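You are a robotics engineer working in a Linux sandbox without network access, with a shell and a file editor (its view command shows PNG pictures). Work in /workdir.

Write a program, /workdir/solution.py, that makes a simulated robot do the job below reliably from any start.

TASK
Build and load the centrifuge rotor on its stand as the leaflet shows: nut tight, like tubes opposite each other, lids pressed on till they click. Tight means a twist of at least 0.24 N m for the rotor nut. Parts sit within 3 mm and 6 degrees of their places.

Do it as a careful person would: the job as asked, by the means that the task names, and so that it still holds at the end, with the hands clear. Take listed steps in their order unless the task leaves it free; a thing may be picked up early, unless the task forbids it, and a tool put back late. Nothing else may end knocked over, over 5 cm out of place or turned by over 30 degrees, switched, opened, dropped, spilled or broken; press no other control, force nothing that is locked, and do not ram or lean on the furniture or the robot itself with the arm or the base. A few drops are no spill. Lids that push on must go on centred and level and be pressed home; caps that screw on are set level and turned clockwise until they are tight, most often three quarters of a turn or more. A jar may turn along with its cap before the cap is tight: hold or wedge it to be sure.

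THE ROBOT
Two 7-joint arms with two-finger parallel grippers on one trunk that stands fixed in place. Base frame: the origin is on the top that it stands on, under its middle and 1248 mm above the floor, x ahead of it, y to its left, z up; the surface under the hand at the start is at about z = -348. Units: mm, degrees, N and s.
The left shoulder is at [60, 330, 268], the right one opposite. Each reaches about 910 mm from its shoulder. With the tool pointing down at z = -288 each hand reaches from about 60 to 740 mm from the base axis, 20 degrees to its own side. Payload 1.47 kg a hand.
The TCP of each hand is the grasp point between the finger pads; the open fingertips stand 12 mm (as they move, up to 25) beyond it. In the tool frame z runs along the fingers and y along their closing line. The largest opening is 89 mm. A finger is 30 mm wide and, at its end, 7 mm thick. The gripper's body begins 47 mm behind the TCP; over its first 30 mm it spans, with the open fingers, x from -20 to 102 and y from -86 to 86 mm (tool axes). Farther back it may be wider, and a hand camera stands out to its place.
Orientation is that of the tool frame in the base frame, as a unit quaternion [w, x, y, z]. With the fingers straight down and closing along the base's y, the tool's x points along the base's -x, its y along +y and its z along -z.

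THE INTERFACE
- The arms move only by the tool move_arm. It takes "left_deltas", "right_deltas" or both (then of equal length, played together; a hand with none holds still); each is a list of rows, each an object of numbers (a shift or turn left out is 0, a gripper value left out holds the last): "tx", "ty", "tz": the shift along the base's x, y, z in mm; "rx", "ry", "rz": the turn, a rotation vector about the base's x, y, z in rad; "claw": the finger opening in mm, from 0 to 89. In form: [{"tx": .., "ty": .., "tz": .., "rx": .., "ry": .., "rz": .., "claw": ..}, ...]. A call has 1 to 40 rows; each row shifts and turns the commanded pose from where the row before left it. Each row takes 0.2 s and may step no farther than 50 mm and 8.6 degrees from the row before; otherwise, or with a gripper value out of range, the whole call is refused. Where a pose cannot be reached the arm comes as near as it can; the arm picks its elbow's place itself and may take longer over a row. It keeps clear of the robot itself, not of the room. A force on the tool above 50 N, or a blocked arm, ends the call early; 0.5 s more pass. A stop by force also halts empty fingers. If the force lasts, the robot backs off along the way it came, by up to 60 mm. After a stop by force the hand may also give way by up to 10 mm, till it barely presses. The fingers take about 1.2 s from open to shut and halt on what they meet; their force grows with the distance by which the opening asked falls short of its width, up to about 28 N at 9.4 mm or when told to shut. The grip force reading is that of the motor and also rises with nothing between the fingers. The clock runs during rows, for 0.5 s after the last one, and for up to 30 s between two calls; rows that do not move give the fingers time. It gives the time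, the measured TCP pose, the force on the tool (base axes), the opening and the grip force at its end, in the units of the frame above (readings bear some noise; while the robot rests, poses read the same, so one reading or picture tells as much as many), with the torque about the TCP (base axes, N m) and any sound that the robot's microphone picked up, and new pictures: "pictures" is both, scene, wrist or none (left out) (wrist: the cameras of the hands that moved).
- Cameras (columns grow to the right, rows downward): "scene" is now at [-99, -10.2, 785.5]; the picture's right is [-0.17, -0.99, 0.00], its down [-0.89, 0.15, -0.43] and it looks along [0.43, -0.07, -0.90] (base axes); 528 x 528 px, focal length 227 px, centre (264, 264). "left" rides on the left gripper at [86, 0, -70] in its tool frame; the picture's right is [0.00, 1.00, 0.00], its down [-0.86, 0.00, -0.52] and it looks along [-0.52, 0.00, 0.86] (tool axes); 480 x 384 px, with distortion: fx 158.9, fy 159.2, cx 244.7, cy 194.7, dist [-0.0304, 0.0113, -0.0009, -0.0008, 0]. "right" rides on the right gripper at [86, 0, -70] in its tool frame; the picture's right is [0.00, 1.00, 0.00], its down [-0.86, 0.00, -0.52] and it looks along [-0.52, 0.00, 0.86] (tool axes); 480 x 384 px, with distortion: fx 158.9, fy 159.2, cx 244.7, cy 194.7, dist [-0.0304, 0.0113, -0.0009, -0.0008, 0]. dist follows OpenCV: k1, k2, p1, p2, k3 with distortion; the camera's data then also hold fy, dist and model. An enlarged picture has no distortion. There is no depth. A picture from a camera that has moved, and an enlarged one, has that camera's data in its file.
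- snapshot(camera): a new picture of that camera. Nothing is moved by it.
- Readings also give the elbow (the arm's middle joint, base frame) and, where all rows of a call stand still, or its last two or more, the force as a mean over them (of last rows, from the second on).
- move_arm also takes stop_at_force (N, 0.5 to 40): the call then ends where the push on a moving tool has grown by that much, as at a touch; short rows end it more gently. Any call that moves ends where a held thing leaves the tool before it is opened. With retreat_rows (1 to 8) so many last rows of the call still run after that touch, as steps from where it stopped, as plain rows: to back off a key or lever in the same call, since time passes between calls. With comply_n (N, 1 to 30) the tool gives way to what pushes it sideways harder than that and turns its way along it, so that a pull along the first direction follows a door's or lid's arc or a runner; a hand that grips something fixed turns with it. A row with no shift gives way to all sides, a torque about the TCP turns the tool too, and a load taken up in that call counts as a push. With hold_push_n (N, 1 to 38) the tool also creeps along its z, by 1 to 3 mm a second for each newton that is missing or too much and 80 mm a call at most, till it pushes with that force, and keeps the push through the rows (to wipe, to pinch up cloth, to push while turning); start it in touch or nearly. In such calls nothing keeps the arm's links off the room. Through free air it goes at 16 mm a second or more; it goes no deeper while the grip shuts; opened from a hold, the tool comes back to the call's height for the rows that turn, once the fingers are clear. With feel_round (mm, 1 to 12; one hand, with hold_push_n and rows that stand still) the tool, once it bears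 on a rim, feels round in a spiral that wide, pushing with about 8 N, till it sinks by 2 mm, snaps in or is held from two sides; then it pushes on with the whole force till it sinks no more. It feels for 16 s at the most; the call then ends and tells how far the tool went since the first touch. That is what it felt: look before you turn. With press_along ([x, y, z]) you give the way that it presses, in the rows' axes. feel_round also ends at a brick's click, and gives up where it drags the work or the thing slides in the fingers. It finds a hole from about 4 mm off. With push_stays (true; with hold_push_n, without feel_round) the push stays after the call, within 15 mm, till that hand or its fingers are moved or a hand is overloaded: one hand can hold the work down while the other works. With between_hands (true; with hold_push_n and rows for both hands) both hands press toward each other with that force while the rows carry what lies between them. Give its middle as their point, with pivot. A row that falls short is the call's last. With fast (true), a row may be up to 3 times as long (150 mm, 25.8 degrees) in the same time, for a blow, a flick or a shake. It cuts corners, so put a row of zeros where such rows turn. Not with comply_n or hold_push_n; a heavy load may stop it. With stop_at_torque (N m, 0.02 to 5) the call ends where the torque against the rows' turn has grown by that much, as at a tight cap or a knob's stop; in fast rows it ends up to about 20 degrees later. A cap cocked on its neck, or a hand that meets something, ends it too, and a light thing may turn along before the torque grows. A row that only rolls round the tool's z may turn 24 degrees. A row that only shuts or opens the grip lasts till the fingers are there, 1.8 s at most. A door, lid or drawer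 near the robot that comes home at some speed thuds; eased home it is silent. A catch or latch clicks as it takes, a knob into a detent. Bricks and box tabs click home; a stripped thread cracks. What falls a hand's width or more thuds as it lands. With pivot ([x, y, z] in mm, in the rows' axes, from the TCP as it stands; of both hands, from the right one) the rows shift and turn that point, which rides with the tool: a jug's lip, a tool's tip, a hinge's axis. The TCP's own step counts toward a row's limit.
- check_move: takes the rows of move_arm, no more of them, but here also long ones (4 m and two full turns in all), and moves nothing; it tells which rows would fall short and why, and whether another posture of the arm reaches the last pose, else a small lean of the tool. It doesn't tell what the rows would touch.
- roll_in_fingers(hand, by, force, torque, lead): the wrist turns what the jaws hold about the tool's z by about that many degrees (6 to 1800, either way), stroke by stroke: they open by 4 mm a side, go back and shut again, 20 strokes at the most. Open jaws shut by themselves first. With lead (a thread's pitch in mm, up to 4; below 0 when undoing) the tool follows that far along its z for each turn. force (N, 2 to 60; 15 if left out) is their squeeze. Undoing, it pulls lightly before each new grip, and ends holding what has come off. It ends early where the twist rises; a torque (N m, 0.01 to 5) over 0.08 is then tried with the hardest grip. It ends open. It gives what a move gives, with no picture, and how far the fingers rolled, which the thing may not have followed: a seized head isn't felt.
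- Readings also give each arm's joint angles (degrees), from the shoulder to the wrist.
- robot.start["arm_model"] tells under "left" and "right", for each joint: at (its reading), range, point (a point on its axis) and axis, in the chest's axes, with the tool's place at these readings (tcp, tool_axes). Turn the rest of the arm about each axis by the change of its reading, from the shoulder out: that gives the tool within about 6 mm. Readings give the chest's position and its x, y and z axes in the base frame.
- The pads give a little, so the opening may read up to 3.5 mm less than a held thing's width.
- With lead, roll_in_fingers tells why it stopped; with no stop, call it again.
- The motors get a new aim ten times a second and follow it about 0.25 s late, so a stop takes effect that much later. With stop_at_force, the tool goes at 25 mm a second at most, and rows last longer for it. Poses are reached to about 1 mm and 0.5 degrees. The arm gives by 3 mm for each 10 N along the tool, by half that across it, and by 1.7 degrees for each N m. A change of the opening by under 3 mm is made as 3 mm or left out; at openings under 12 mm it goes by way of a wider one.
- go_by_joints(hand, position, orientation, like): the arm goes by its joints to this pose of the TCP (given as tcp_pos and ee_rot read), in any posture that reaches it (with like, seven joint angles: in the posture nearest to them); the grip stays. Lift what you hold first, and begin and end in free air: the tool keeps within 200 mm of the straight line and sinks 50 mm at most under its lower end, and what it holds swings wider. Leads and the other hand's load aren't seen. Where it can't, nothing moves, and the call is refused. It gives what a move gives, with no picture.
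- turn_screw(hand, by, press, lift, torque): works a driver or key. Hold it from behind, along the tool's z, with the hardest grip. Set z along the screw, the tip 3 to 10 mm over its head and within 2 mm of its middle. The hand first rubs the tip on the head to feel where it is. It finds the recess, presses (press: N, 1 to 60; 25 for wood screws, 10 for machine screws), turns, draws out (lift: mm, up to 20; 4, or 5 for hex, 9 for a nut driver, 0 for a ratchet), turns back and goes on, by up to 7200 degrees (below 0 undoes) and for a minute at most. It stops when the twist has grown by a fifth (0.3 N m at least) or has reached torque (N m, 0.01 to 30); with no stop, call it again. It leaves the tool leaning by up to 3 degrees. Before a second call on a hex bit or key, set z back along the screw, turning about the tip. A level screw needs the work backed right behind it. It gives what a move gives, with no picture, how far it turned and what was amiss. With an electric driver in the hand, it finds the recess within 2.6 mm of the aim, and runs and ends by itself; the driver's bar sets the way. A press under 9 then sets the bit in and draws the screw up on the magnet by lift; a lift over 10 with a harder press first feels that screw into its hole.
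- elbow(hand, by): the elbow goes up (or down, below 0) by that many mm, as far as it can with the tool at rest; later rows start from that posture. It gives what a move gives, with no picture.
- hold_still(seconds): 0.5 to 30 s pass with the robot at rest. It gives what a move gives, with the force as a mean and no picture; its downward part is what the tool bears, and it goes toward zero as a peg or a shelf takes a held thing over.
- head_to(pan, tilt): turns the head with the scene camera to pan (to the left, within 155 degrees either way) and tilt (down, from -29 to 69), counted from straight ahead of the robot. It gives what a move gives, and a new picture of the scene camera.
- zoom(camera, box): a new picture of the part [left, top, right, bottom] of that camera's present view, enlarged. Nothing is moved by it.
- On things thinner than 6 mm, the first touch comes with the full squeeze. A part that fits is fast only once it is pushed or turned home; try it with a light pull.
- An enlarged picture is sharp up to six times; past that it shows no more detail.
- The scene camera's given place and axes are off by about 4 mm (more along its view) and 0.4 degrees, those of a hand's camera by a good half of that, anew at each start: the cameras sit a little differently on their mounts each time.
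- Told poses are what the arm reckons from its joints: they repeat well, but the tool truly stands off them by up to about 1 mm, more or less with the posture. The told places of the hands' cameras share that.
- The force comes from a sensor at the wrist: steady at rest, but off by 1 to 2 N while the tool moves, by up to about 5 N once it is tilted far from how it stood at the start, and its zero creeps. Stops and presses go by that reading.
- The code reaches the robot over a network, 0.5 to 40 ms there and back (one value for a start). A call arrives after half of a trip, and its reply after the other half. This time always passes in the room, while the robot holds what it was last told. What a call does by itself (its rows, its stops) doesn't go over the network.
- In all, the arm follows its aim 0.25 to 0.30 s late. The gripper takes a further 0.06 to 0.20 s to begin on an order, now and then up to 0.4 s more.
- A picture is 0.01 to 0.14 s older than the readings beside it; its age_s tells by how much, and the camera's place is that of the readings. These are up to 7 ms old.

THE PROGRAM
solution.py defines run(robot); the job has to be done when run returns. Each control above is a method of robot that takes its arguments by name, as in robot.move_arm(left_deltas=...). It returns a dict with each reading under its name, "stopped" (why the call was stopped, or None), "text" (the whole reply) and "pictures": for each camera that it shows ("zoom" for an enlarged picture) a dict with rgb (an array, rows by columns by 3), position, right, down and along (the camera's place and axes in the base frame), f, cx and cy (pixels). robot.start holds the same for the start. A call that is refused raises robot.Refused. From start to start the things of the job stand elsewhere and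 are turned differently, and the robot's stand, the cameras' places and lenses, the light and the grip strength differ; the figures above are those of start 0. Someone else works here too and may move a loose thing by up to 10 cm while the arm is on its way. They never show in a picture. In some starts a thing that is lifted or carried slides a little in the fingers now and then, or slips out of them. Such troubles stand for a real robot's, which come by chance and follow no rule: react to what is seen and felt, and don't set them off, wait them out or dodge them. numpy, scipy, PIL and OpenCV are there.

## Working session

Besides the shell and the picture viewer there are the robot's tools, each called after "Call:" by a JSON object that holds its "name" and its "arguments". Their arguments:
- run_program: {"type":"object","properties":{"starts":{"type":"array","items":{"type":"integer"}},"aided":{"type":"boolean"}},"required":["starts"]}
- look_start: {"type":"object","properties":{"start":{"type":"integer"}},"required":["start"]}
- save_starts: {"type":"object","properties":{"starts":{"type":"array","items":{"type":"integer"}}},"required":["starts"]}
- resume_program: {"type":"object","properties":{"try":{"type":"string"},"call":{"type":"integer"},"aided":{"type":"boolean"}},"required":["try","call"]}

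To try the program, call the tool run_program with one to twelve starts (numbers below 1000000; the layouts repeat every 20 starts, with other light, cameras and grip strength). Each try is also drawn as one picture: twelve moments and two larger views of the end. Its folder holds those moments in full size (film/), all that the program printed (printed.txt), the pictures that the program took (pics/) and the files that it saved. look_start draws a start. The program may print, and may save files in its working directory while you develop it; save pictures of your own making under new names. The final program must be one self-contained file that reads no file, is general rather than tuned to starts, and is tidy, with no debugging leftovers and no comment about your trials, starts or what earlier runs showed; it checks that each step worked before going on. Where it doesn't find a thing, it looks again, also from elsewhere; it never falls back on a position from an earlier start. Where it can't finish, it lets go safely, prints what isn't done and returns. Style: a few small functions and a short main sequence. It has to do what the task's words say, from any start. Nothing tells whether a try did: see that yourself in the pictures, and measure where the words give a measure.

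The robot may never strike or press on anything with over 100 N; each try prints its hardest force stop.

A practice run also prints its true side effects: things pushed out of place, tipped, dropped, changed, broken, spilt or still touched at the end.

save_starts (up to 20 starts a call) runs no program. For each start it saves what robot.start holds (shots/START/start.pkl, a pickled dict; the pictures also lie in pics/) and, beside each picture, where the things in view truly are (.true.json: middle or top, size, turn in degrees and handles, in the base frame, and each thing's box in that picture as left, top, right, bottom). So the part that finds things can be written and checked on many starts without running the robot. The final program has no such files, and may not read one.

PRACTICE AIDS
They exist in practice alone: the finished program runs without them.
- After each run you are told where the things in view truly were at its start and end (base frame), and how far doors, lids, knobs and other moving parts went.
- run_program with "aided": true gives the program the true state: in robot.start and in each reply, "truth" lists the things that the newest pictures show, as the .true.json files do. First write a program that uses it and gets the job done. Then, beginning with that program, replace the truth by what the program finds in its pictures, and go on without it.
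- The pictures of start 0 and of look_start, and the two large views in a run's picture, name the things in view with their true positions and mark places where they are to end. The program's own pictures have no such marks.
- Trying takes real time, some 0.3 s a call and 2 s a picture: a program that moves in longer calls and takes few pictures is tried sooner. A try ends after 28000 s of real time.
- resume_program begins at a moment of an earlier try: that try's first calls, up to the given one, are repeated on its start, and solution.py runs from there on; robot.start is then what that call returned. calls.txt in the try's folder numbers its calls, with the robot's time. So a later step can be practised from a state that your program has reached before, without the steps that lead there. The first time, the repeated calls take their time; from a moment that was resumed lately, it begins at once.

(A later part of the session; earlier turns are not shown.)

```bash
cd /workdir && ls && md5sum final_v1.py solution.py && wc -l src/*.py
```

```text
base.py
build.py
chk.py
core.py
core_old.py
dev
dl.py
ed.py
endpics.py
fake.py
final_v1.py
held.pkl
kin.py
lg.py
meas.py
mk.sh
mk_held.py
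mont.py
pics
runs
shots
show.py
slides.py
solution.py
src
src_v1
src_v2
start0
t.py
t_b.py
t_b2.py
t_b3.py
t_b4.py
t_b5.py
t_b6.py
t_big.py
t_cal.py
t_cal2.py
t_close.py
t_col.py
t_det.py
t_det2.py
t_dims.py
t_edge.py
t_end.py
t_flip.py
t_held.py
t_lie.py
t_obs.py
t_plan.py
t_ref.py
t_route.py
t_scene.py
t_sim.py
t_yaw.py
view
a2e758cc39163eb1c1316e47be506932  final_v1.py
c40354507cde8a6383fce3a62489d913  solution.py
   91 src/a_geometry.py
  434 src/b_view.py
  337 src/d_arm.py
  277 src/e_bench.py
  397 src/f_job.py
 1536 total
```

```bash
cd /workdir && cat src/f_job.py
```

```text
# ---------------------------------------------------------------- picking up and putting down

LOOK_HEIGHT = 180


def grips(shape):
    """Tool poses in an upright part's frame, by yaw and lean, and how much each is disliked."""
    yaws, leans = np.arange(0, 360, 90 if shape is YOKE else 15), np.array([0, 10, -10, 20, -20, 30, -30, 40, -40, 52])
    heights = shape.hold + finger_reach(shape.width) * np.cos(np.radians(leans)) + 15 * np.sin(np.radians(abs(leans)))
    poses = [[at(pointing_down(yaw, lean), height * Z) for lean, height in zip(leans, heights)] for yaw in yaws]
    trunnions_hidden = (shape is BUCKET) * 3 * np.cos(np.radians(yaws[:, None])) ** 2
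    return np.array(poses), abs(leans) / 3 + trunnions_hidden


def best_rest(shape, grip):
    """How a part is put down from a grip: upright, else on its side. Rated 0 if neither leaves the hand room."""
    on_side = shape.resting(90) @ turn(Z, 180 - bearing(-grip[:3, 2]))
    for rest, level in ((shape.resting(0), 90 * (shape is SLIM_TUBE)), (on_side, 0)):
        centres, radii = hand_spheres(rest @ grip, shape.width)
        if (rest @ grip)[2, 2] < -0.2 and (centres[:, 2] - radii - 8 * (radii > 10)).min() > level:
            return Part(shape, rest, 1)
    return Part(shape, on_side)


def fallen_grips(part, bench):
    """Tool poses on a fallen part, in its frame; those are disliked that can't bring it nearer to upright."""
    shape, lying, reach = part.shape, part.tilt() == 90, finger_reach(part.shape.width)
    yaws = bearing(part.pose[:3, 2]) + np.arange(0, 360, 180 if lying else 30)
    heights = [height for height in (shape.waist, shape.height / 2, shape.height / 5) if lying or height < 45]
    poses, dislike = [], []
    for height, yaw, lean in product(heights, yaws, (-35, -25, -15, 0, 15, 30)):
        tool = at(pointing_down(yaw, lean), apply(part.pose, height * Z)) @ shift(z=11 - reach)
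        tip = apply(tool, [(-15, 0, reach), (15, 0, reach)])[:, 2].min()
        poses.append(inverse(part.pose) @ shift(z=max(bench + 2.5 - tip, 0)) @ tool)
        rest = best_rest(shape, poses[-1])
        dislike.append(20 + 25 * (rest.tilt() == part.tilt()) + 6 * (height != shape.waist) if rest.rating else np.inf)
    return np.array(poses), np.array(dislike)


def hand_gaps(place, tools, opening, posts):
    near = [post for post in posts if np.linalg.norm(post[:2] - tools.reshape(-1, 4, 4)[0, :2, 3]) < 330]
    return place.room.gaps(*hand_spheres(tools, opening), near)[1:].min(0, initial=50)


def seat_costs(arm, step, poses):
    """For each of the upright grips, how hard the seat is to reach with it."""
    costs, period = arm.reach_costs(arm.stand @ step.seat @ poses), int(len(poses) * step.shape.symmetry / 360) or 1
    return np.min([np.roll(costs, by, 0) for by in range(0, len(poses), period)], 0).clip(max=80)


def choose_grip(place, part, step, ignore=()):
    """The cost, arm and grip (tool pose in the part's frame) that suit both the part's place and its seat."""
    poses, dislike = fallen_grips(part, place.room.bench) if part.tilt() else grips(part.shape)
    tools, opening = part.pose @ poses, part.shape.width + 16
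    gaps = hand_gaps(place, tools, opening, place.obstacles(but=(part, *ignore)))
    loose_gaps = hand_gaps(place, tools, opening, place.furnishings())
    dislike = dislike + ((14 - gaps).clip(0) / 2) ** 2 + ((10 - loose_gaps).clip(0, 25) / 4) ** 2
    choices = []
    for arm in place.arms:
        cost = np.where(gaps > 1, dislike, np.inf) + arm.reach_costs(tools)
        if place.room.depth(part.pose) < 40:
            cost += arm.reach_costs(shift(z=place.room.bench + LOOK_HEIGHT - tools[..., 2, 3].min()) @ tools)
        if step and not part.tilt():
            cost += seat_costs(arm, step, poses)
        for tool in (tool for user, tool in place.tried if user is arm):
            cost += 12 * np.exp(-(((tools - tool) / (0.3, 0.3, 0.3, 20)) ** 2).sum((-1, -2)))
            cost += 4 * (apart(tool, tools.reshape(-1, 4, 4)[0]) < 25)
        best = np.unravel_index(cost.argmin(), cost.shape)
        choices.append((cost[best], arm, poses[best]))
    return min(choices, key=lambda choice: choice[0])


def approach(place, arm, part, grip):
    """Brings the open hand over the part, looking twice on the way, and returns the part as last seen."""
    shape, tool = part.shape, part.pose @ grip
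    rise = max(post[3] for post in part.posts()) + 40 - tool[2, 3]
    arm.travel(tool, max(place.room.bench + LOOK_HEIGHT - tool[2, 3], rise))
    place.observe(arm.look(part.middle(), 170))
    if not place.near(part, 8):
        raise Setback(f"the {shape.name} is not where it was")
    arm.glide(shift(z=rise) @ tool, stop_at_force=8)
    view = arm.look(part.middle(), max(shape.radius + 45, 0.7 * shape.height * bool(part.tilt())))
    view.blockers += place.fixtures() + [(shift(x, y, top), [cylinder(r, -60, 0)]) for x, y, r, top in place.rack]
    seen, *flipped = (view.settle(shape, end) for end in part.ends())
    seen = likeliest([seen, *(other for other in flipped if other.evidence > 1.3 * seen.evidence)])
    place.forget(place.near(part))
    if seen.rating < (0.6 if part.tilt() else 1) * LIKELY:
        raise Setback(f"the {shape.name} is not where it was")
    place.loose.append(seen)
    tool = aligned(seen.pose, part.pose, 0 if part.tilt() else shape.symmetry) @ grip
    if max(angle(tool[:3, i], (part.pose @ grip)[:3, i]) for i in (1, 2)) > 8:
        raise Setback(f"the {shape.name} is turned")
    arm.glide(shift(z=rise - 12) @ tool, stop_at_force=8)
    if arm.lower(tool) > 4:
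        raise Setback(f"something is in the way of the fingers at the {shape.name}")
    return seen


def make_room(place, part, step, cost):
    """Moves the part's nearest neighbour to a free spot if its neighbours make the grip much harder."""
    neighbours = [other for other in place.near(part, 150)
                  if other in place.known(*KIT) and other is not part and other.shape is not SLIM_TUBE]
    if cost > 25 and neighbours and choose_grip(place, part, step, neighbours)[0] < cost - 25:
        nearest = min(neighbours, key=lambda other: np.linalg.norm(other.middle() - part.middle()))
        set_down(place, fetch(place, [nearest]))
        raise Setback(f"there was no room round the {part.shape.name}")


def fetch(place, parts, step=None):
    """Picks up the handiest of the parts, for the step or just to move it, and returns the arm that holds it."""
    choices = [(*choose_grip(place, part, step), part) for part in parts]
    cost, arm, grip, part = min(choices, key=lambda choice: choice[0])
    shape = part.shape
    if step:
        make_room(place, part, step, cost)
    if not np.isfinite(cost):
        place.forget([part])
        raise Setback(f"the {shape.name} is out of reach")
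    place.tried.append((arm, part.pose @ grip))
    place.use(arm).claw(shape.width + 16)
    arm.source = approach(place, arm, part, grip)
    place.take(arm.source)
    arm.claw(0)
    if not -4.5 - 5 * bool(part.tilt()) < arm.opening - shape.width < 4.5:
        arm.release(shape)
        raise Setback(f"the fingers missed the {shape.name}")
    held = inverse(arm.pose) @ arm.source.pose
    arm.held = Part(shape, shift(y=-held[1, 3]) @ held)
    arm.glide(shift(z=70) @ arm.pose, step=10)
    return arm


def look_at_held(arm):
    """Measures how the part sits between the fingers, where it may have slid."""
    shape, pose = arm.held.shape, arm.pose @ arm.held.pose
    view = arm.look(apply(pose, 0.65 * shape.height * Z), max(shape.radius + 22, 0.7 * shape.height))
    pinch = apply(inverse(pose), apply(arm.pose, 12 * Z))[2]
    pivot = frame(np.column_stack([np.cross(arm.pose[:3, 1], pose[:3, 2]), arm.pose[:3, 1], pose[:3, 2]]),
                  apply(pose, pinch * Z))
    spin = 4 * bool(shape.symmetry)
    fits = [view.fit(shape, pose, (2.5, 2.5, 2, 0.3, 0.7, spin), pivot)]
    fits += [view.fit(shape, pivot @ turn(Y, swing) @ inverse(pivot) @ pose, (6, 2, 12, askew, 12, spin), pivot)
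             for swing, askew in ((0, 0.3), (20, 2), (-20, 2))]
    shares = np.array([view.support(shape, fit)[0] for fit in fits]) / (1, 1.07, 1.3, 1.3)
    if shares.max() > LIKELY:
        arm.held = Part(shape, inverse(arm.pose) @ fits[shares.argmax()], shares.max())


def put_down(place, arm, pose, posts=()):
    """Stands or lays the held part at the pose and lets go."""
    shape = arm.held.shape
    arm.travel(pose @ inverse(arm.held.pose), CLEAR_HEIGHT, posts)
    look_at_held(arm)
    tool = pose @ inverse(arm.held.pose)
    arm.glide(shift(z=CLEAR_HEIGHT) @ tool)
    if arm.lower(shift(z=-5) @ tool) > 13:
        raise Setback(f"something is in the way of the {shape.name}")
    place.loose.append(Part(shape, pose, 1))
    arm.release(shape)


def set_down(place, arm):
    """Puts the held part on a free spot of the bench: upright, or else lying so that it can be stood up next."""
    shape, grip, posts = arm.held.shape, inverse(arm.held.pose), place.obstacles() + place.furnishings()
    rest, (spots, dislike) = best_rest(shape, grip), place.free_spots(arm.pose)
    poses = np.array([[shift(*spot) @ turn(Z, yaw) @ rest.pose for yaw in range(0, 360, 30)] for spot in spots])
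    costs = dislike[:, None] + arm.reach_costs(poses @ grip, posts)
    if rest.tilt():
        righting = [at(pointing_down(bearing(pose[:3, 2]), -30), apply(pose, shape.waist * Z) + 15 * Z)
                    for pose in poses.reshape(-1, 4, 4)]
        costs += arm.reach_costs(np.reshape(righting, poses.shape), posts).clip(max=100)
    pose = poses.reshape(-1, 4, 4)[costs.argmin()]
    try:
        put_down(place, arm, pose, posts)
    except Setback:
        place.snags.append((*Part(shape, pose).middle()[:2], 45, place.room.bench + 90))
        raise


def empty_hand(place, arm):
    """Puts the held part on a free spot or back where it was; failing that, lowers it till it bears and lets go."""
    if arm.held and arm.held.shape not in (YOKE, SLIM_TUBE):
        with suppress(Setback):
            set_down(place, arm)
    if arm.held:
        with suppress(Setback):
            put_down(place, arm, arm.source.pose)
    if arm.held:
        arm.lower(at(arm.pose, [*arm.pose[:2, 3], place.room.bench]))
        arm.release(arm.held.shape)


# ---------------------------------------------------------------- the job

HOVER = 178
ATTEMPTS = 14
NUT_TORQUE = 0.35
NUT_PITCH = 1.25


@dataclass(eq=False)
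class Step:
    """A part to be put on an earlier one (or the stand), at `offset` in that one's frame.

    `proud` is how far above its place it comes to rest before it is screwed or pressed home.
    `put` is where it has been put, in the stand's frame.
    """
    shape: Shape
    base: "Step" = None
    offset: np.ndarray = None
    proud: float = 0
    put: np.ndarray = None

    @property
    def seat(self):
        if self.put is not None:
            return self.put
        return self.base.seat @ self.offset if self.base else np.eye(4)


def leaflet():
    """The leaflet's steps in their order; like adapters and tubes go into opposite buckets."""
    stand = Step(STAND)
    yoke, nut = Step(YOKE, stand, shift(z=84)), Step(NUT, stand, shift(z=112), proud=7.5)
    buckets = [Step(BUCKET, yoke, turn(Z, 90 * i) @ shift(71.5, 0, -54)) for i in (0, 2, 1, 3)]
    adapters = [Step(shape, bucket, shift(z=4))
                for shape, bucket in zip(2 * [SLIM_ADAPTER] + 2 * [WIDE_ADAPTER], buckets)]
    tubes = [Step(shape, adapter, shift(z=5)) for shape, adapter in zip(2 * [SLIM_TUBE] + 2 * [WIDE_TUBE], adapters)]
    lids = [Step(LID, bucket, shift(z=82), proud=3) for bucket in buckets]
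    return [yoke, nut, *buckets, *adapters, *tubes, *lids]


def measure(place, arm, step, spread):
    """A part of the rotor as the hand camera sees it from where the hand is."""
    shape, pose = step.shape, arm.stand @ step.seat
    view = arm.look(apply(pose, 0.8 * shape.height * Z), shape.radius + 30)
    view.blockers += place.fixtures(but=step)
    if arm.held:
        view.blockers.append((arm.pose @ arm.held.pose, arm.held.shape.bulk))
    pose = view.fit(shape, pose, (*spread, 0, 0, 2 * bool(shape.symmetry)))
    return Part(shape, pose, view.support(shape, pose)[0])


def hover(place, arm, step):
    """Carries the part to above its seat and returns its goal as the hand camera sees it."""
    seat, shape = arm.stand @ step.seat, step.shape
    tools = np.array([seat @ turn(Z, yaw) @ inverse(arm.held.pose) for yaw in range(0, 360, shape.symmetry or 15)])
    others = [post for post in place.obstacles() if np.linalg.norm(post[:2] - seat[:2, 3]) > 60]
    backed = np.array([shift(*(35 * np.cross(tool[:3, 1], Z))) @ tool for tool in tools])
    cramped = ((12 - hand_gaps(place, tools, arm.opening, others)).clip(0) / 2) ** 2
    arm.travel(arm.easiest(backed, cramped + arm.reach_costs(tools)), HOVER - step.seat[2, 3])
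    look_at_held(arm)
    base = measure(place, arm, step.base, (5, 5, 0.7))
    if base.rating < LIKELY:
        empty_hand(place, arm)
        place.refind_rotor(arm)
        raise Setback(f"the {base.shape.name} is not where it was")
    return aligned(base.pose @ step.offset, arm.pose @ arm.held.pose, shape.symmetry)


def lower_into_seat(arm, step, goal):
    """Lowers the part till it bears and tells whether it is so deep in its seat that it can be let go."""
    tool, entry = goal @ inverse(arm.held.pose), step.base.shape.height - step.offset[2, 3]
    arm.glide(shift(z=HOVER - step.seat[2, 3]) @ tool)
    for height in (entry + 12, entry + 4, step.proud - 6):
        if arm.lower(shift(z=height) @ tool, force=8) > 2:
            break
    slack = 6.5 if entry - step.proud > 12 else 3
    if step.shape is not SLIM_TUBE and step.proud + slack < arm.pose[2, 3] - tool[2, 3] < entry + 2:
        arm.rows([{}] * 10, hold_push_n=10, feel_round=3, press_along=[0, 0, -1])
    return arm.pose[2, 3] - tool[2, 3] < step.proud + slack


def insert(place, arm, step):
    """Puts the held part in its seat, pushing a lid on, and lets go."""
    for _ in range(3):
        goal = hover(place, arm, step)
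        step.put = inverse(arm.stand) @ goal
        for hand in place.arms:
            hand.clicked = False
        if lower_into_seat(arm, step, goal):
            if step.shape is LID:
                arm.press_till_click()
            return arm.release(step.shape)
        step.put = None
    raise Setback(f"the {step.shape.name} doesn't go in")


def deliver(place, step):
    """Brings a part to the step's seat, or a fallen one nearer to being upright."""
    place.search(step.shape)
    arm = fetch(place, place.known(step.shape), step)
    if arm.source.tilt() and (step.shape is not SLIM_TUBE or best_rest(SLIM_TUBE, inverse(arm.held.pose)).tilt()):
        set_down(place, arm)
    else:
        insert(place, arm, step)


def check_seat(place, step, proud):
    """Makes sure that the part sits in its seat, at most `proud` too high, and notes just where."""
    arm, shape, seat = place.active, step.shape, place.active.stand @ step.seat
    arm.claw(OPEN)
    for turns in ((), (0, 45, -45, 180), (90, -90, 135, -135)):
        if turns:
            arm.inspect(apply(seat, shape.height * Z), 100, 230, turns)
        seen = measure(place, arm, step, (4, 4, 6 + proud))
        if seen.rating > SURE and seen.pose[2, 3] - seat[2, 3] < proud + 2.5:
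            step.put = inverse(arm.stand) @ at(seen.pose, [*seen.pose[:2, 3], seat[2, 3]])
            return
    step.put = None
    if seen.rating > SURE:
        place.loose.append(seen)
    raise Setback(f"the {shape.name} doesn't sit in its place")


def reach_for(place, step):
    """Brings an open hand, pointing straight down, round the part that rests on its seat. Returns the arm."""
    shape, choices = step.shape, []
    for arm in place.arms:
        spot = apply(arm.stand @ step.seat, (step.proud + shape.hold + finger_reach(shape.width + 12)) * Z)
        tools = np.array([at(pointing_down(yaw), spot) for yaw in range(0, 360, 30)])
        costs = arm.reach_costs(tools) + 20 * (arm is not place.active)
        choices.append((costs.min(), arm, tools[costs.argmin()]))
    _, arm, tool = min(choices, key=lambda choice: choice[0])
    place.use(arm).travel(tool, 40)
    arm.claw(shape.width + 12)
    if arm.lower(tool) > 4:
        raise Setback(f"something is in the way of the fingers at the {shape.name}")
    return arm


def tighten(place, step):
    """Screws the nut down till the wrist feels the twist asked for."""
    arm = reach_for(place, step)
    for _ in range(5):
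        reply = arm.note(arm.robot.roll_in_fingers(hand=arm.side, by=1080, torque=NUT_TORQUE, lead=NUT_PITCH))
        if "rose to the torque asked for" in reply["text"]:
            return arm.release(NUT)
    raise Setback("the nut doesn't come tight")


def press_home(place, step):
    """Takes a fresh grip on a lid that hasn't clicked and pushes again; failing that, it counts as a loose part."""
    arm = reach_for(place, step)
    arm.claw(0)
    arm.press_till_click()
    arm.release(LID)
    if not arm.clicked:
        place.loose.append(Part(LID, arm.stand @ step.seat @ shift(z=step.proud), 1))
        step.put = None
        raise Setback("the lid doesn't click")


def secure(place, step):
    """Checks the part that was put in its seat, and screws or presses it home."""
    if step.shape is not LID or not place.active.clicked:
        check_seat(place, step, step.proud)
    if step.shape is LID and not place.active.clicked:
        press_home(place, step)
    if step.shape is NUT:
        tighten(place, step)
        check_seat(place, step, 0)
    place.built.append(step)


def complete(place, step):
    """Does a step, trying again after each setback."""
    for _ in range(ATTEMPTS):
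        try:
            if step.put is None:
                empty_hand(place, place.active)
                deliver(place, step)
            if step.put is not None:
                return secure(place, step)
        except Setback as setback:
            print(f"Trying again: {setback}.")
            step.put = None if place.active.held else step.put
    raise Defeat(f"the {step.shape.name} could not be put in its place")


def run(robot):
    steps, place = leaflet(), None
    try:
        place = Workplace(robot)
        place.take_bearings()
        place.survey()
        for step in steps:
            complete(place, step)
    except (Defeat, Setback, robot.Refused) as trouble:
        left = [step.shape.name for step in steps if not place or step not in place.built]
        print(f"Not finished: {trouble}. Still to be put on the rotor: {', '.join(left)}.")
    for arm in place.arms if place else ():
        with suppress(Setback, robot.Refused):
            empty_hand(place, arm)
            arm.park()
```

```bash
cd /workdir && cp final_v1.py solution.py && md5sum solution.py && cat src/d_arm.py
```

```text
a2e758cc39163eb1c1316e47be506932  solution.py
# ---------------------------------------------------------------- the arms

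OPEN = 89
CLEAR_HEIGHT = 138
TRAVEL_HEIGHT = 310
TIGHT = 5
HARDEST_PUSH = 39
SIDEWAYS_GIVE = 0.15
JOINT_WEIGHTS = np.array([1, 1, 1, 1, 0.7, 1, 0.4])
FOREARM = np.array([(-30, 0, 50), (30, 0, 50), (-25, 60, 48), (25, 60, 48), (0, 130, 55), (0, 200, 55)], float)


def finger_reach(opening):
    """How far the fingertips stand beyond the TCP; the fingers swing on links."""
    return np.sqrt(57 ** 2 - (opening / 2 - 7) ** 2) - 32


def hand_spheres(tools, opening):
    """Centres and radii of spheres that cover the hand, for one or more tool poses; the fingertips' are smallest."""
    tip, pad = finger_reach(opening), opening / 2
    half = [(x, pad + 3.5, tip - 4.5, 4.5) for x in (-11, 0, 11)]
    half += [(x, pad + 7, tip - z, 9) for x in (-7, 7) for z in (17, 29, 41)]
    half += [(0, pad + 22, tip - 56, 13), (0, pad + 34, tip - 70, 13), (0, 20, -100, 35)]
    half += [(x, y, -62, 15) for x in (-16, 16) for y in (12, 38)]
    middle = [(90, 0, -82, 22), (55, 0, -105, 14), (-40, 0, -92, 22), (-40, 0, -114, 22)]
    wrist = [(0, 0, -z, 42) for z in (150, 190, 230, 265)]
    spheres = np.array(half + [(x, -y, z, r) for x, y, z, r in half] + middle + wrist)
    return spheres[:, :3] @ np.swapaxes(tools[..., :3, :3], -1, -2) + tools[..., None, :3, 3], spheres[:, 3]


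@dataclass
class Room:
    """The bench, the shelf beside it and the robot's own columns."""
    bench: float
    edge: float
    free_side: int
    shelf_top: float
    columns: list

    @property
    def outward(self):
        return 90 - 90 * self.free_side

    def depth(self, pose):
        """How far in front of the shelf's edge a pose is."""
        return self.free_side * (pose[..., 0, 3] - self.edge)

    def in_the_open(self, part):
        """Whether a part is neither far under the shelf nor at the foot of a column."""
        middle = shift(*part.middle())
        return self.depth(middle) > -60 and all(apart(middle, shift(x, y)) > r + 30 for x, y, r, _ in self.columns)

    def roomy(self, pose):
        """The place (x, y) nearest to a pose that is well away from the shelf and the columns."""
        place = pose[:2, 3] + (self.free_side * max(180 - self.depth(pose), 0), 0)
        for *centre, radius, _ in self.columns:
            place += unit(place - centre) * max(radius + 145 - np.linalg.norm(place - centre), 0)
        return place

    def gaps(self, centres, radii, posts=()):
        """Clearance of sphere sets from the shelf and from upright posts (x, y, radius, top).

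        The first 100 mm under the shelf count as free, but only just.
        """
        def from_corner(beside, above):
            return np.hypot(beside.clip(0), above.clip(0)) + np.maximum(beside, above).clip(max=0)
        x, y, z = np.moveaxis(centres, -1, 0)
        depth = self.free_side * (x - self.edge)
        under = np.minimum(self.shelf_top - 40 - z, radii + TIGHT * (1 + (depth - radii) / 100))
        found = [np.maximum(from_corner(depth, z - self.shelf_top), under)]
        found += [from_corner(np.hypot(x - px, y - py) - r, z - top) for px, py, r, top in posts]
        return (np.array(found) - radii).min(-1)


class Chain:
    """Kinematics of one arm, for many postures (rows of joint angles in radians) at once."""

    def __init__(self, start, side):
        model = start["arm_model"][side]
        chest = frame(np.array(start["chest axes"]).T, start["chest position"])
        self.zero, self.limits = np.radians(model["at"]), np.radians(model["range"]).T
        self.points = apply(chest, model["point"])
        self.axes = unit(np.array(model["axis"]) @ chest[:3, :3].T)
        self.tool = chest @ frame(np.array(model["tool_axes"]).T, model["tcp"])

    def forward(self, joints):
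        """Tool poses, and a point and a direction for each joint's axis."""
        pose = np.tile(np.eye(4), (len(joints), 1, 1))
        points, axes = [], []
        for point, axis, change in zip(self.points, self.axes, (joints - self.zero).T):
            points.append(pose[:, :3, :3] @ point + pose[:, :3, 3])
            axes.append(pose[:, :3, :3] @ axis)
            cross, change = np.cross(np.eye(3), axis), change[:, None, None]
            pose[:, :3, :3] @= np.eye(3) + np.sin(change) * cross + (1 - np.cos(change)) * (cross @ cross)
            pose[:, :3, 3] = points[-1] - pose[:, :3, :3] @ point
        return pose @ self.tool, np.stack(points, 1), np.stack(axes, 1)

    def solve(self, poses, joints):
        """Postures near `joints` for the poses, and which of them reach."""
        joints = np.array(joints, float)
        poses = np.broadcast_to(poses, (len(joints), 4, 4))
        todo = np.arange(len(joints))
        for _ in range(30):
            tool, points, axes = self.forward(joints[todo])
            off = Rotation.from_matrix(poses[todo, :3, :3] @ tool[:, :3, :3].transpose(0, 2, 1))
            miss = np.hstack([poses[todo, :3, 3] - tool[:, :3, 3], 300 * off.as_rotvec()])
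            rates = np.concatenate([np.cross(axes, tool[:, None, :3, 3] - points), 300 * axes], 2)
            square = rates.transpose(0, 2, 1) @ rates + 100 * np.eye(6)
            step = (rates @ np.linalg.solve(square, miss[..., None]))[..., 0]
            step /= np.maximum(1, np.abs(step).max(1, keepdims=True) / 0.4)
            joints[todo] = np.clip(joints[todo] + step, self.limits[0] + 0.1, self.limits[1] - 0.1)
            todo = todo[np.abs(miss).max(1) > 1]
            if not len(todo):
                break
        return joints, ~np.isin(np.arange(len(joints)), todo)

    def seeds(self, pose):
        """Elbow-up postures toward the pose, with the forearm rolled by various amounts."""
        first, last = self.axes[0, 2], self.forward(np.zeros((1, 7)))[2][0, 6, 2]
        way = pose[:2, 3] - self.points[0, :2]
        heading = np.arctan2(way[1], way[0])
        roll = np.radians([0, 80, -80, 155, -155])
        seeds = np.tile(np.radians([0., 35, 0, 125, 0, 20, 0]), (len(roll), 1))
        seeds[:, 0], seeds[:, 4] = heading * np.sign(first), roll
        yaw = np.arctan2(pose[1, 0], pose[0, 0])
        seeds[:, 6] = (np.sign(last) * (yaw - heading) - roll + np.pi) % (2 * np.pi) - np.pi
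        return seeds

    def forearm_spheres(self, joints):
        """Centres and radii of spheres that cover the wrist and the forearm."""
        _, points, axes = self.forward(joints)
        wrist, across = points[:, 5], axes[:, 5]
        back = axes[:, 4] * np.sign(((points[:, 3] - wrist) * axes[:, 4]).sum(1))[:, None]
        return np.stack([wrist + a * across + b * back for a, b in FOREARM[:, :2]], 1), FOREARM[:, 2]

    def strain(self, joints):
        """How awkward postures are: near the joints' ends, stretched out or far from the arm's plane."""
        room = np.minimum(joints - self.limits[0], self.limits[1] - joints)
        stretched = (np.radians(50) - joints[:, 3]).clip(0)
        return (60 * (0.35 - room).clip(0) ** 2).sum(1) + 60 * stretched ** 2 + joints[:, 2::2] ** 2 @ [1, 0.25, 0.1]


class Arm:
    """One arm: its last readings, what it holds, its camera, and its moves."""

    def __init__(self, robot, side):
        self.robot, self.side, self.chain = robot, side, Chain(robot.start, side)
        self.sign = 1 if side == "left" else -1
        self.room = self.stand = self.held = self.source = None
        self.clicked = False
        self.note(robot.start)
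        picture = robot.start["pictures"][side]
        self.mount = inverse(self.pose) @ camera_pose(picture)
        self.lens, self.size = (picture["f"], picture["cx"], picture["cy"]), picture["rgb"].shape[1::-1]
        self.correction = np.eye(4)

    def note(self, reply):
        """Takes in the readings of a reply."""
        w, x, y, z = reply[self.side + "_ee_rot"]
        self.pose = frame(Rotation.from_quat([x, y, z, w]).as_matrix(), reply[self.side + "_tcp_pos"])
        self.joints = np.radians(reply[self.side + "_joint angles"])
        self.opening, self.force = reply[self.side + "_width"], np.array(reply[self.side + "_ft_force"])
        self.clicked |= "snap" in reply.get("text", "")
        if self.held and ("left the tool" in reply["text"] or self.opening < self.held.shape.width / 2):
            name, self.held = self.held.shape.name, None
            raise Setback(f"the {name} slipped out of the fingers")
        return reply

    def rows(self, rows, **options):
        return self.note(self.robot.move_arm(**{self.side + "_deltas": rows}, **options))

    def move(self, pose, step=35, **options):
        """Goes straight to the pose. Returns why it stopped short, or None."""
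        way = pose[:3, 3] - self.pose[:3, 3]
        spin = Rotation.from_matrix(pose[:3, :3] @ self.pose[:3, :3].T).as_rotvec()
        count = int(max(np.linalg.norm(way) / step, np.linalg.norm(spin) / 0.12)) + 1
        row = dict(zip(("tx", "ty", "tz", "rx", "ry", "rz"), (np.r_[way, spin] / count).tolist()))
        for done in range(0, count, 40):
            if stopped := self.rows([row] * min(40, count - done), **options)["stopped"]:
                return stopped

    def glide(self, pose, **options):
        """Goes straight to the pose through what should be free air."""
        for _ in range(2):
            stopped = self.move(pose, **options)
            if stopped:
                raise Setback(f"the {self.side} hand was stopped: {stopped}")
            if np.linalg.norm(self.pose[:3, 3] - pose[:3, 3]) < 3:
                return
        raise Setback(f"the {self.side} hand doesn't reach {pose[:3, 3].round()}")

    def lower(self, pose, force=6):
        """Goes gently toward the pose till something bears. Returns how far above the pose that is."""
        self.move(pose, step=5, stop_at_force=force)
        return self.pose[2, 3] - pose[2, 3]

    def press_till_click(self):
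        """Pushes down harder and harder, steering against the arm's sideways give, and then eases off."""
        start = aim = self.pose[:3, 3]
        while not self.clicked and self.force[2] < HARDEST_PUSH and aim[2] > start[2] - 60:
            row = [*(start[:2] - self.pose[:2, 3] + SIDEWAYS_GIVE * self.force[:2]), -2]
            aim = aim + row
            if self.move(shift(*row) @ self.pose):
                return
        self.move(shift(*(self.pose[:3, 3] - aim)) @ self.pose)

    def claw(self, opening):
        self.rows([{"claw": float(min(opening, OPEN))}, {}])

    def look(self, point, radius):
        """An enlarged picture of what lies within `radius` of the point."""
        box = zoom_box(self.pose @ self.mount, self.lens, self.size, point, radius)
        view = View(self.robot.zoom(camera=self.side, box=box)["pictures"]["zoom"], self.correction)
        view.blockers = [(self.pose, finger_solids(self.opening))]
        return view

    def clearance(self, joints, posts=()):
        """Room between the hand or forearm and the shelf, the other arm or the posts, for each posture."""
        posts = [*self.room.columns, (60, -330 * self.sign, 115, 480), *posts]
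        return np.minimum(self.room.gaps(*hand_spheres(self.chain.forward(joints)[0], OPEN), posts).min(0),
                          self.room.gaps(*self.chain.forearm_spheres(joints), posts).min(0) - 8)

    def postures(self, poses, posts=()):
        """For each pose, several postures and their costs. On the bench, a wrist bent backward is hard to get into."""
        seeds = np.array([[self.joints, *self.chain.seeds(pose)] for pose in poses])
        joints, reached = self.chain.solve(np.repeat(poses, seeds.shape[1], 0), seeds.reshape(-1, 7))
        gap = self.clearance(joints, posts)
        cost = self.chain.strain(joints) + ((30 - gap).clip(0) / 8) ** 2 + 25 * (gap < TIGHT + 0.5)
        cost += 0.1 * ((joints - self.joints) ** 2).sum(1)
        cost += 30 * (self.room.free_side < 0) * (joints[:, 5] < 0)
        return joints.reshape(seeds.shape), np.where(reached & (gap > 0), cost, np.inf).reshape(seeds.shape[:2])

    def reach_costs(self, poses, posts=()):
        return self.postures(poses.reshape(-1, 4, 4), posts)[1].min(1).reshape(poses.shape[:-2])

    def effort(self, starts, ends):
        """Costs of joint moves, which must keep the tool high, about upright and clear of the shelf."""
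        joints = (starts + np.linspace(0, 1, 16)[:, None, None] * (ends - starts)).reshape(-1, 7)
        tools, gaps = self.chain.forward(joints)[0].reshape(16, -1, 4, 4), self.clearance(joints).reshape(16, -1)
        upright = tools[..., 2, 2] < (tools[[0, -1], :, 2, 2].max(0) + 0.1).clip(-0.75)
        high = tools[..., 2, 3] > self.room.bench + TRAVEL_HEIGHT - 18
        risk = np.where(upright & high, ((35 - gaps).clip(0) / 10) ** 2, np.inf)
        risk[:, gaps.min(0) < np.minimum(gaps[0], gaps[-1]).clip(max=15) - 2] = np.inf
        return (0.2 + np.abs((ends - starts) * JOINT_WEIGHTS).max(1)) * (1 + risk.mean(0))

    def route(self, goal):
        """Postures that lead to the posture `goal`, if need be by way of the free air over the bench."""
        stops = np.array([self.joints, goal])
        if self.effort(stops[:1], stops[1:])[0] > 1.3 * (0.2 + np.abs((goal - self.joints) * JOINT_WEIGHTS).max()):
            random = np.random.default_rng(0)
            mixes = self.joints + random.uniform(0, 1, (36, 7)) * (goal - self.joints)
            tools = self.chain.forward(mixes)[0]
            poses = np.array([at(pointing_down(bearing(tool[:3, 1]) + 90), tool[:3, 3]) for tool in tools])
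            poses[:, 0, 3] += self.room.free_side * (random.uniform(120, 320, 36) - self.room.depth(poses)).clip(0)
            poses[:, 2, 3] = self.room.bench + TRAVEL_HEIGHT + random.uniform(0, 110, 36)
            stops = np.vstack([stops, self.chain.solve(poses, mixes)[0]])
        costs = np.zeros((len(stops), len(stops)))
        i, j = np.triu_indices(len(stops), 1)
        costs[i, j] = self.effort(stops[i], stops[j])
        totals, following = dijkstra(costs, directed=False, indices=1, return_predecessors=True)
        found, here = [], 0
        while here != 1 and np.isfinite(totals[0]):
            start, end = stops[here], stops[here := following[here]]
            found += list(np.linspace(start, end, int(np.abs((end - start) * JOINT_WEIGHTS).max() / 0.6) + 2)[1:])
        return found

    def ascent(self, pose, joints):
        """Postures from a pose out from under the shelf, up above the loose parts and on into free room."""
        (x, y, z), room = pose[:3, 3], self.room
        hanging = z - (pose @ self.held.pose)[2, 3] if self.held else 0
        clear = max(z, room.bench + CLEAR_HEIGHT + max(hanging, 25))
        top = *room.roomy(pose), max(z, room.bench + TRAVEL_HEIGHT)
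        out, found = x + room.free_side * max(30 - room.depth(pose), 0), [joints]
        for start, end in pairwise(np.array([(x, y, z), (out, y, z), (out, y, clear), top])):
            for place in np.linspace(start, end, int(np.linalg.norm(end - start) / 80 + 0.95) + 1)[1:]:
                found.append(self.chain.solve(at(pose, place), found[-1:])[0][0])
        return found

    def follow(self, postures, splits=2):
        """Goes through the postures by the joints; where a leg is refused, in shorter legs and at last straight."""
        for joints in postures:
            pose = self.chain.forward(joints[None])[0][0]
            x, y, z, w = Rotation.from_matrix(pose[:3, :3]).as_quat().tolist()
            try:
                reply = self.robot.go_by_joints(hand=self.side, position=pose[:3, 3].tolist(),
                                                orientation=[w, x, y, z], like=np.degrees(joints).tolist())
            except self.robot.Refused:
                if splits:
                    self.follow([(self.joints + joints) / 2, joints], splits - 1)
                elif self.move(pose) or np.linalg.norm(self.pose[:3, 3] - pose[:3, 3]) > 8:
                    raise
                continue
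            if self.note(reply)["stopped"]:
                raise Setback(f"the {self.side} arm was stopped on its way: {reply['stopped']}")

    def travel(self, pose, lift=0, posts=()):
        """Goes over everything to `lift` above the pose, in a posture that can go on down to it."""
        end = shift(z=lift) @ pose
        (options,), (costs,) = self.postures([pose], posts)
        for goal in options[np.argsort(costs)][:np.isfinite(costs).sum()]:
            try:
                self.follow(self.ascent(self.pose, self.joints)[1:])
                descent = self.ascent(end, self.chain.solve(end, [goal])[0][0])[::-1]
                route = self.route(descent[0])
                if route:
                    self.follow(route + descent[1:])
                    return self.glide(end)
            except self.robot.Refused:
                continue
        raise Setback(f"the {self.side} arm finds no way to {pose[:3, 3].round()}")

    def easiest(self, poses, dislike=0):
        return poses[np.argmin(self.reach_costs(np.array(poses)) + dislike)]

    def inspect(self, point, radius, distance, turns, lean=0, beside=(0, 0)):
        """A picture of the point from that far, with the camera at one of the `turns` from the open side."""
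        poses = [pointing_down(self.room.outward + yaw, lean) for yaw in turns]
        poses = [at(pose, point - apply(pose @ self.mount, (*beside, distance))) for pose in poses]
        self.travel(self.easiest(poses, 0.2 * np.arange(len(poses))))
        if self.opening < OPEN - 5:
            self.claw(OPEN)
        return self.look(point, radius)

    def release(self, shape):
        """Lets go and draws the fingers back along themselves till they are clear of the part."""
        self.held = None
        self.claw(shape.width + 14)
        self.glide(self.pose @ shift(z=-45), step=15)

    def park(self):
        """Waits high up at its own side of the bench; swung back if the robot stands on the bench itself."""
        room = self.room
        x, y, height = (room.edge + 250, 500, 380) if room.free_side > 0 else (-130, 850, 340)
        place = x, y * self.sign, room.bench + height
        if np.linalg.norm(self.pose[:3, 3] - place) > 20:
            self.travel(self.easiest([at(pointing_down(yaw), place) for yaw in range(0, 360, 45)]))
```

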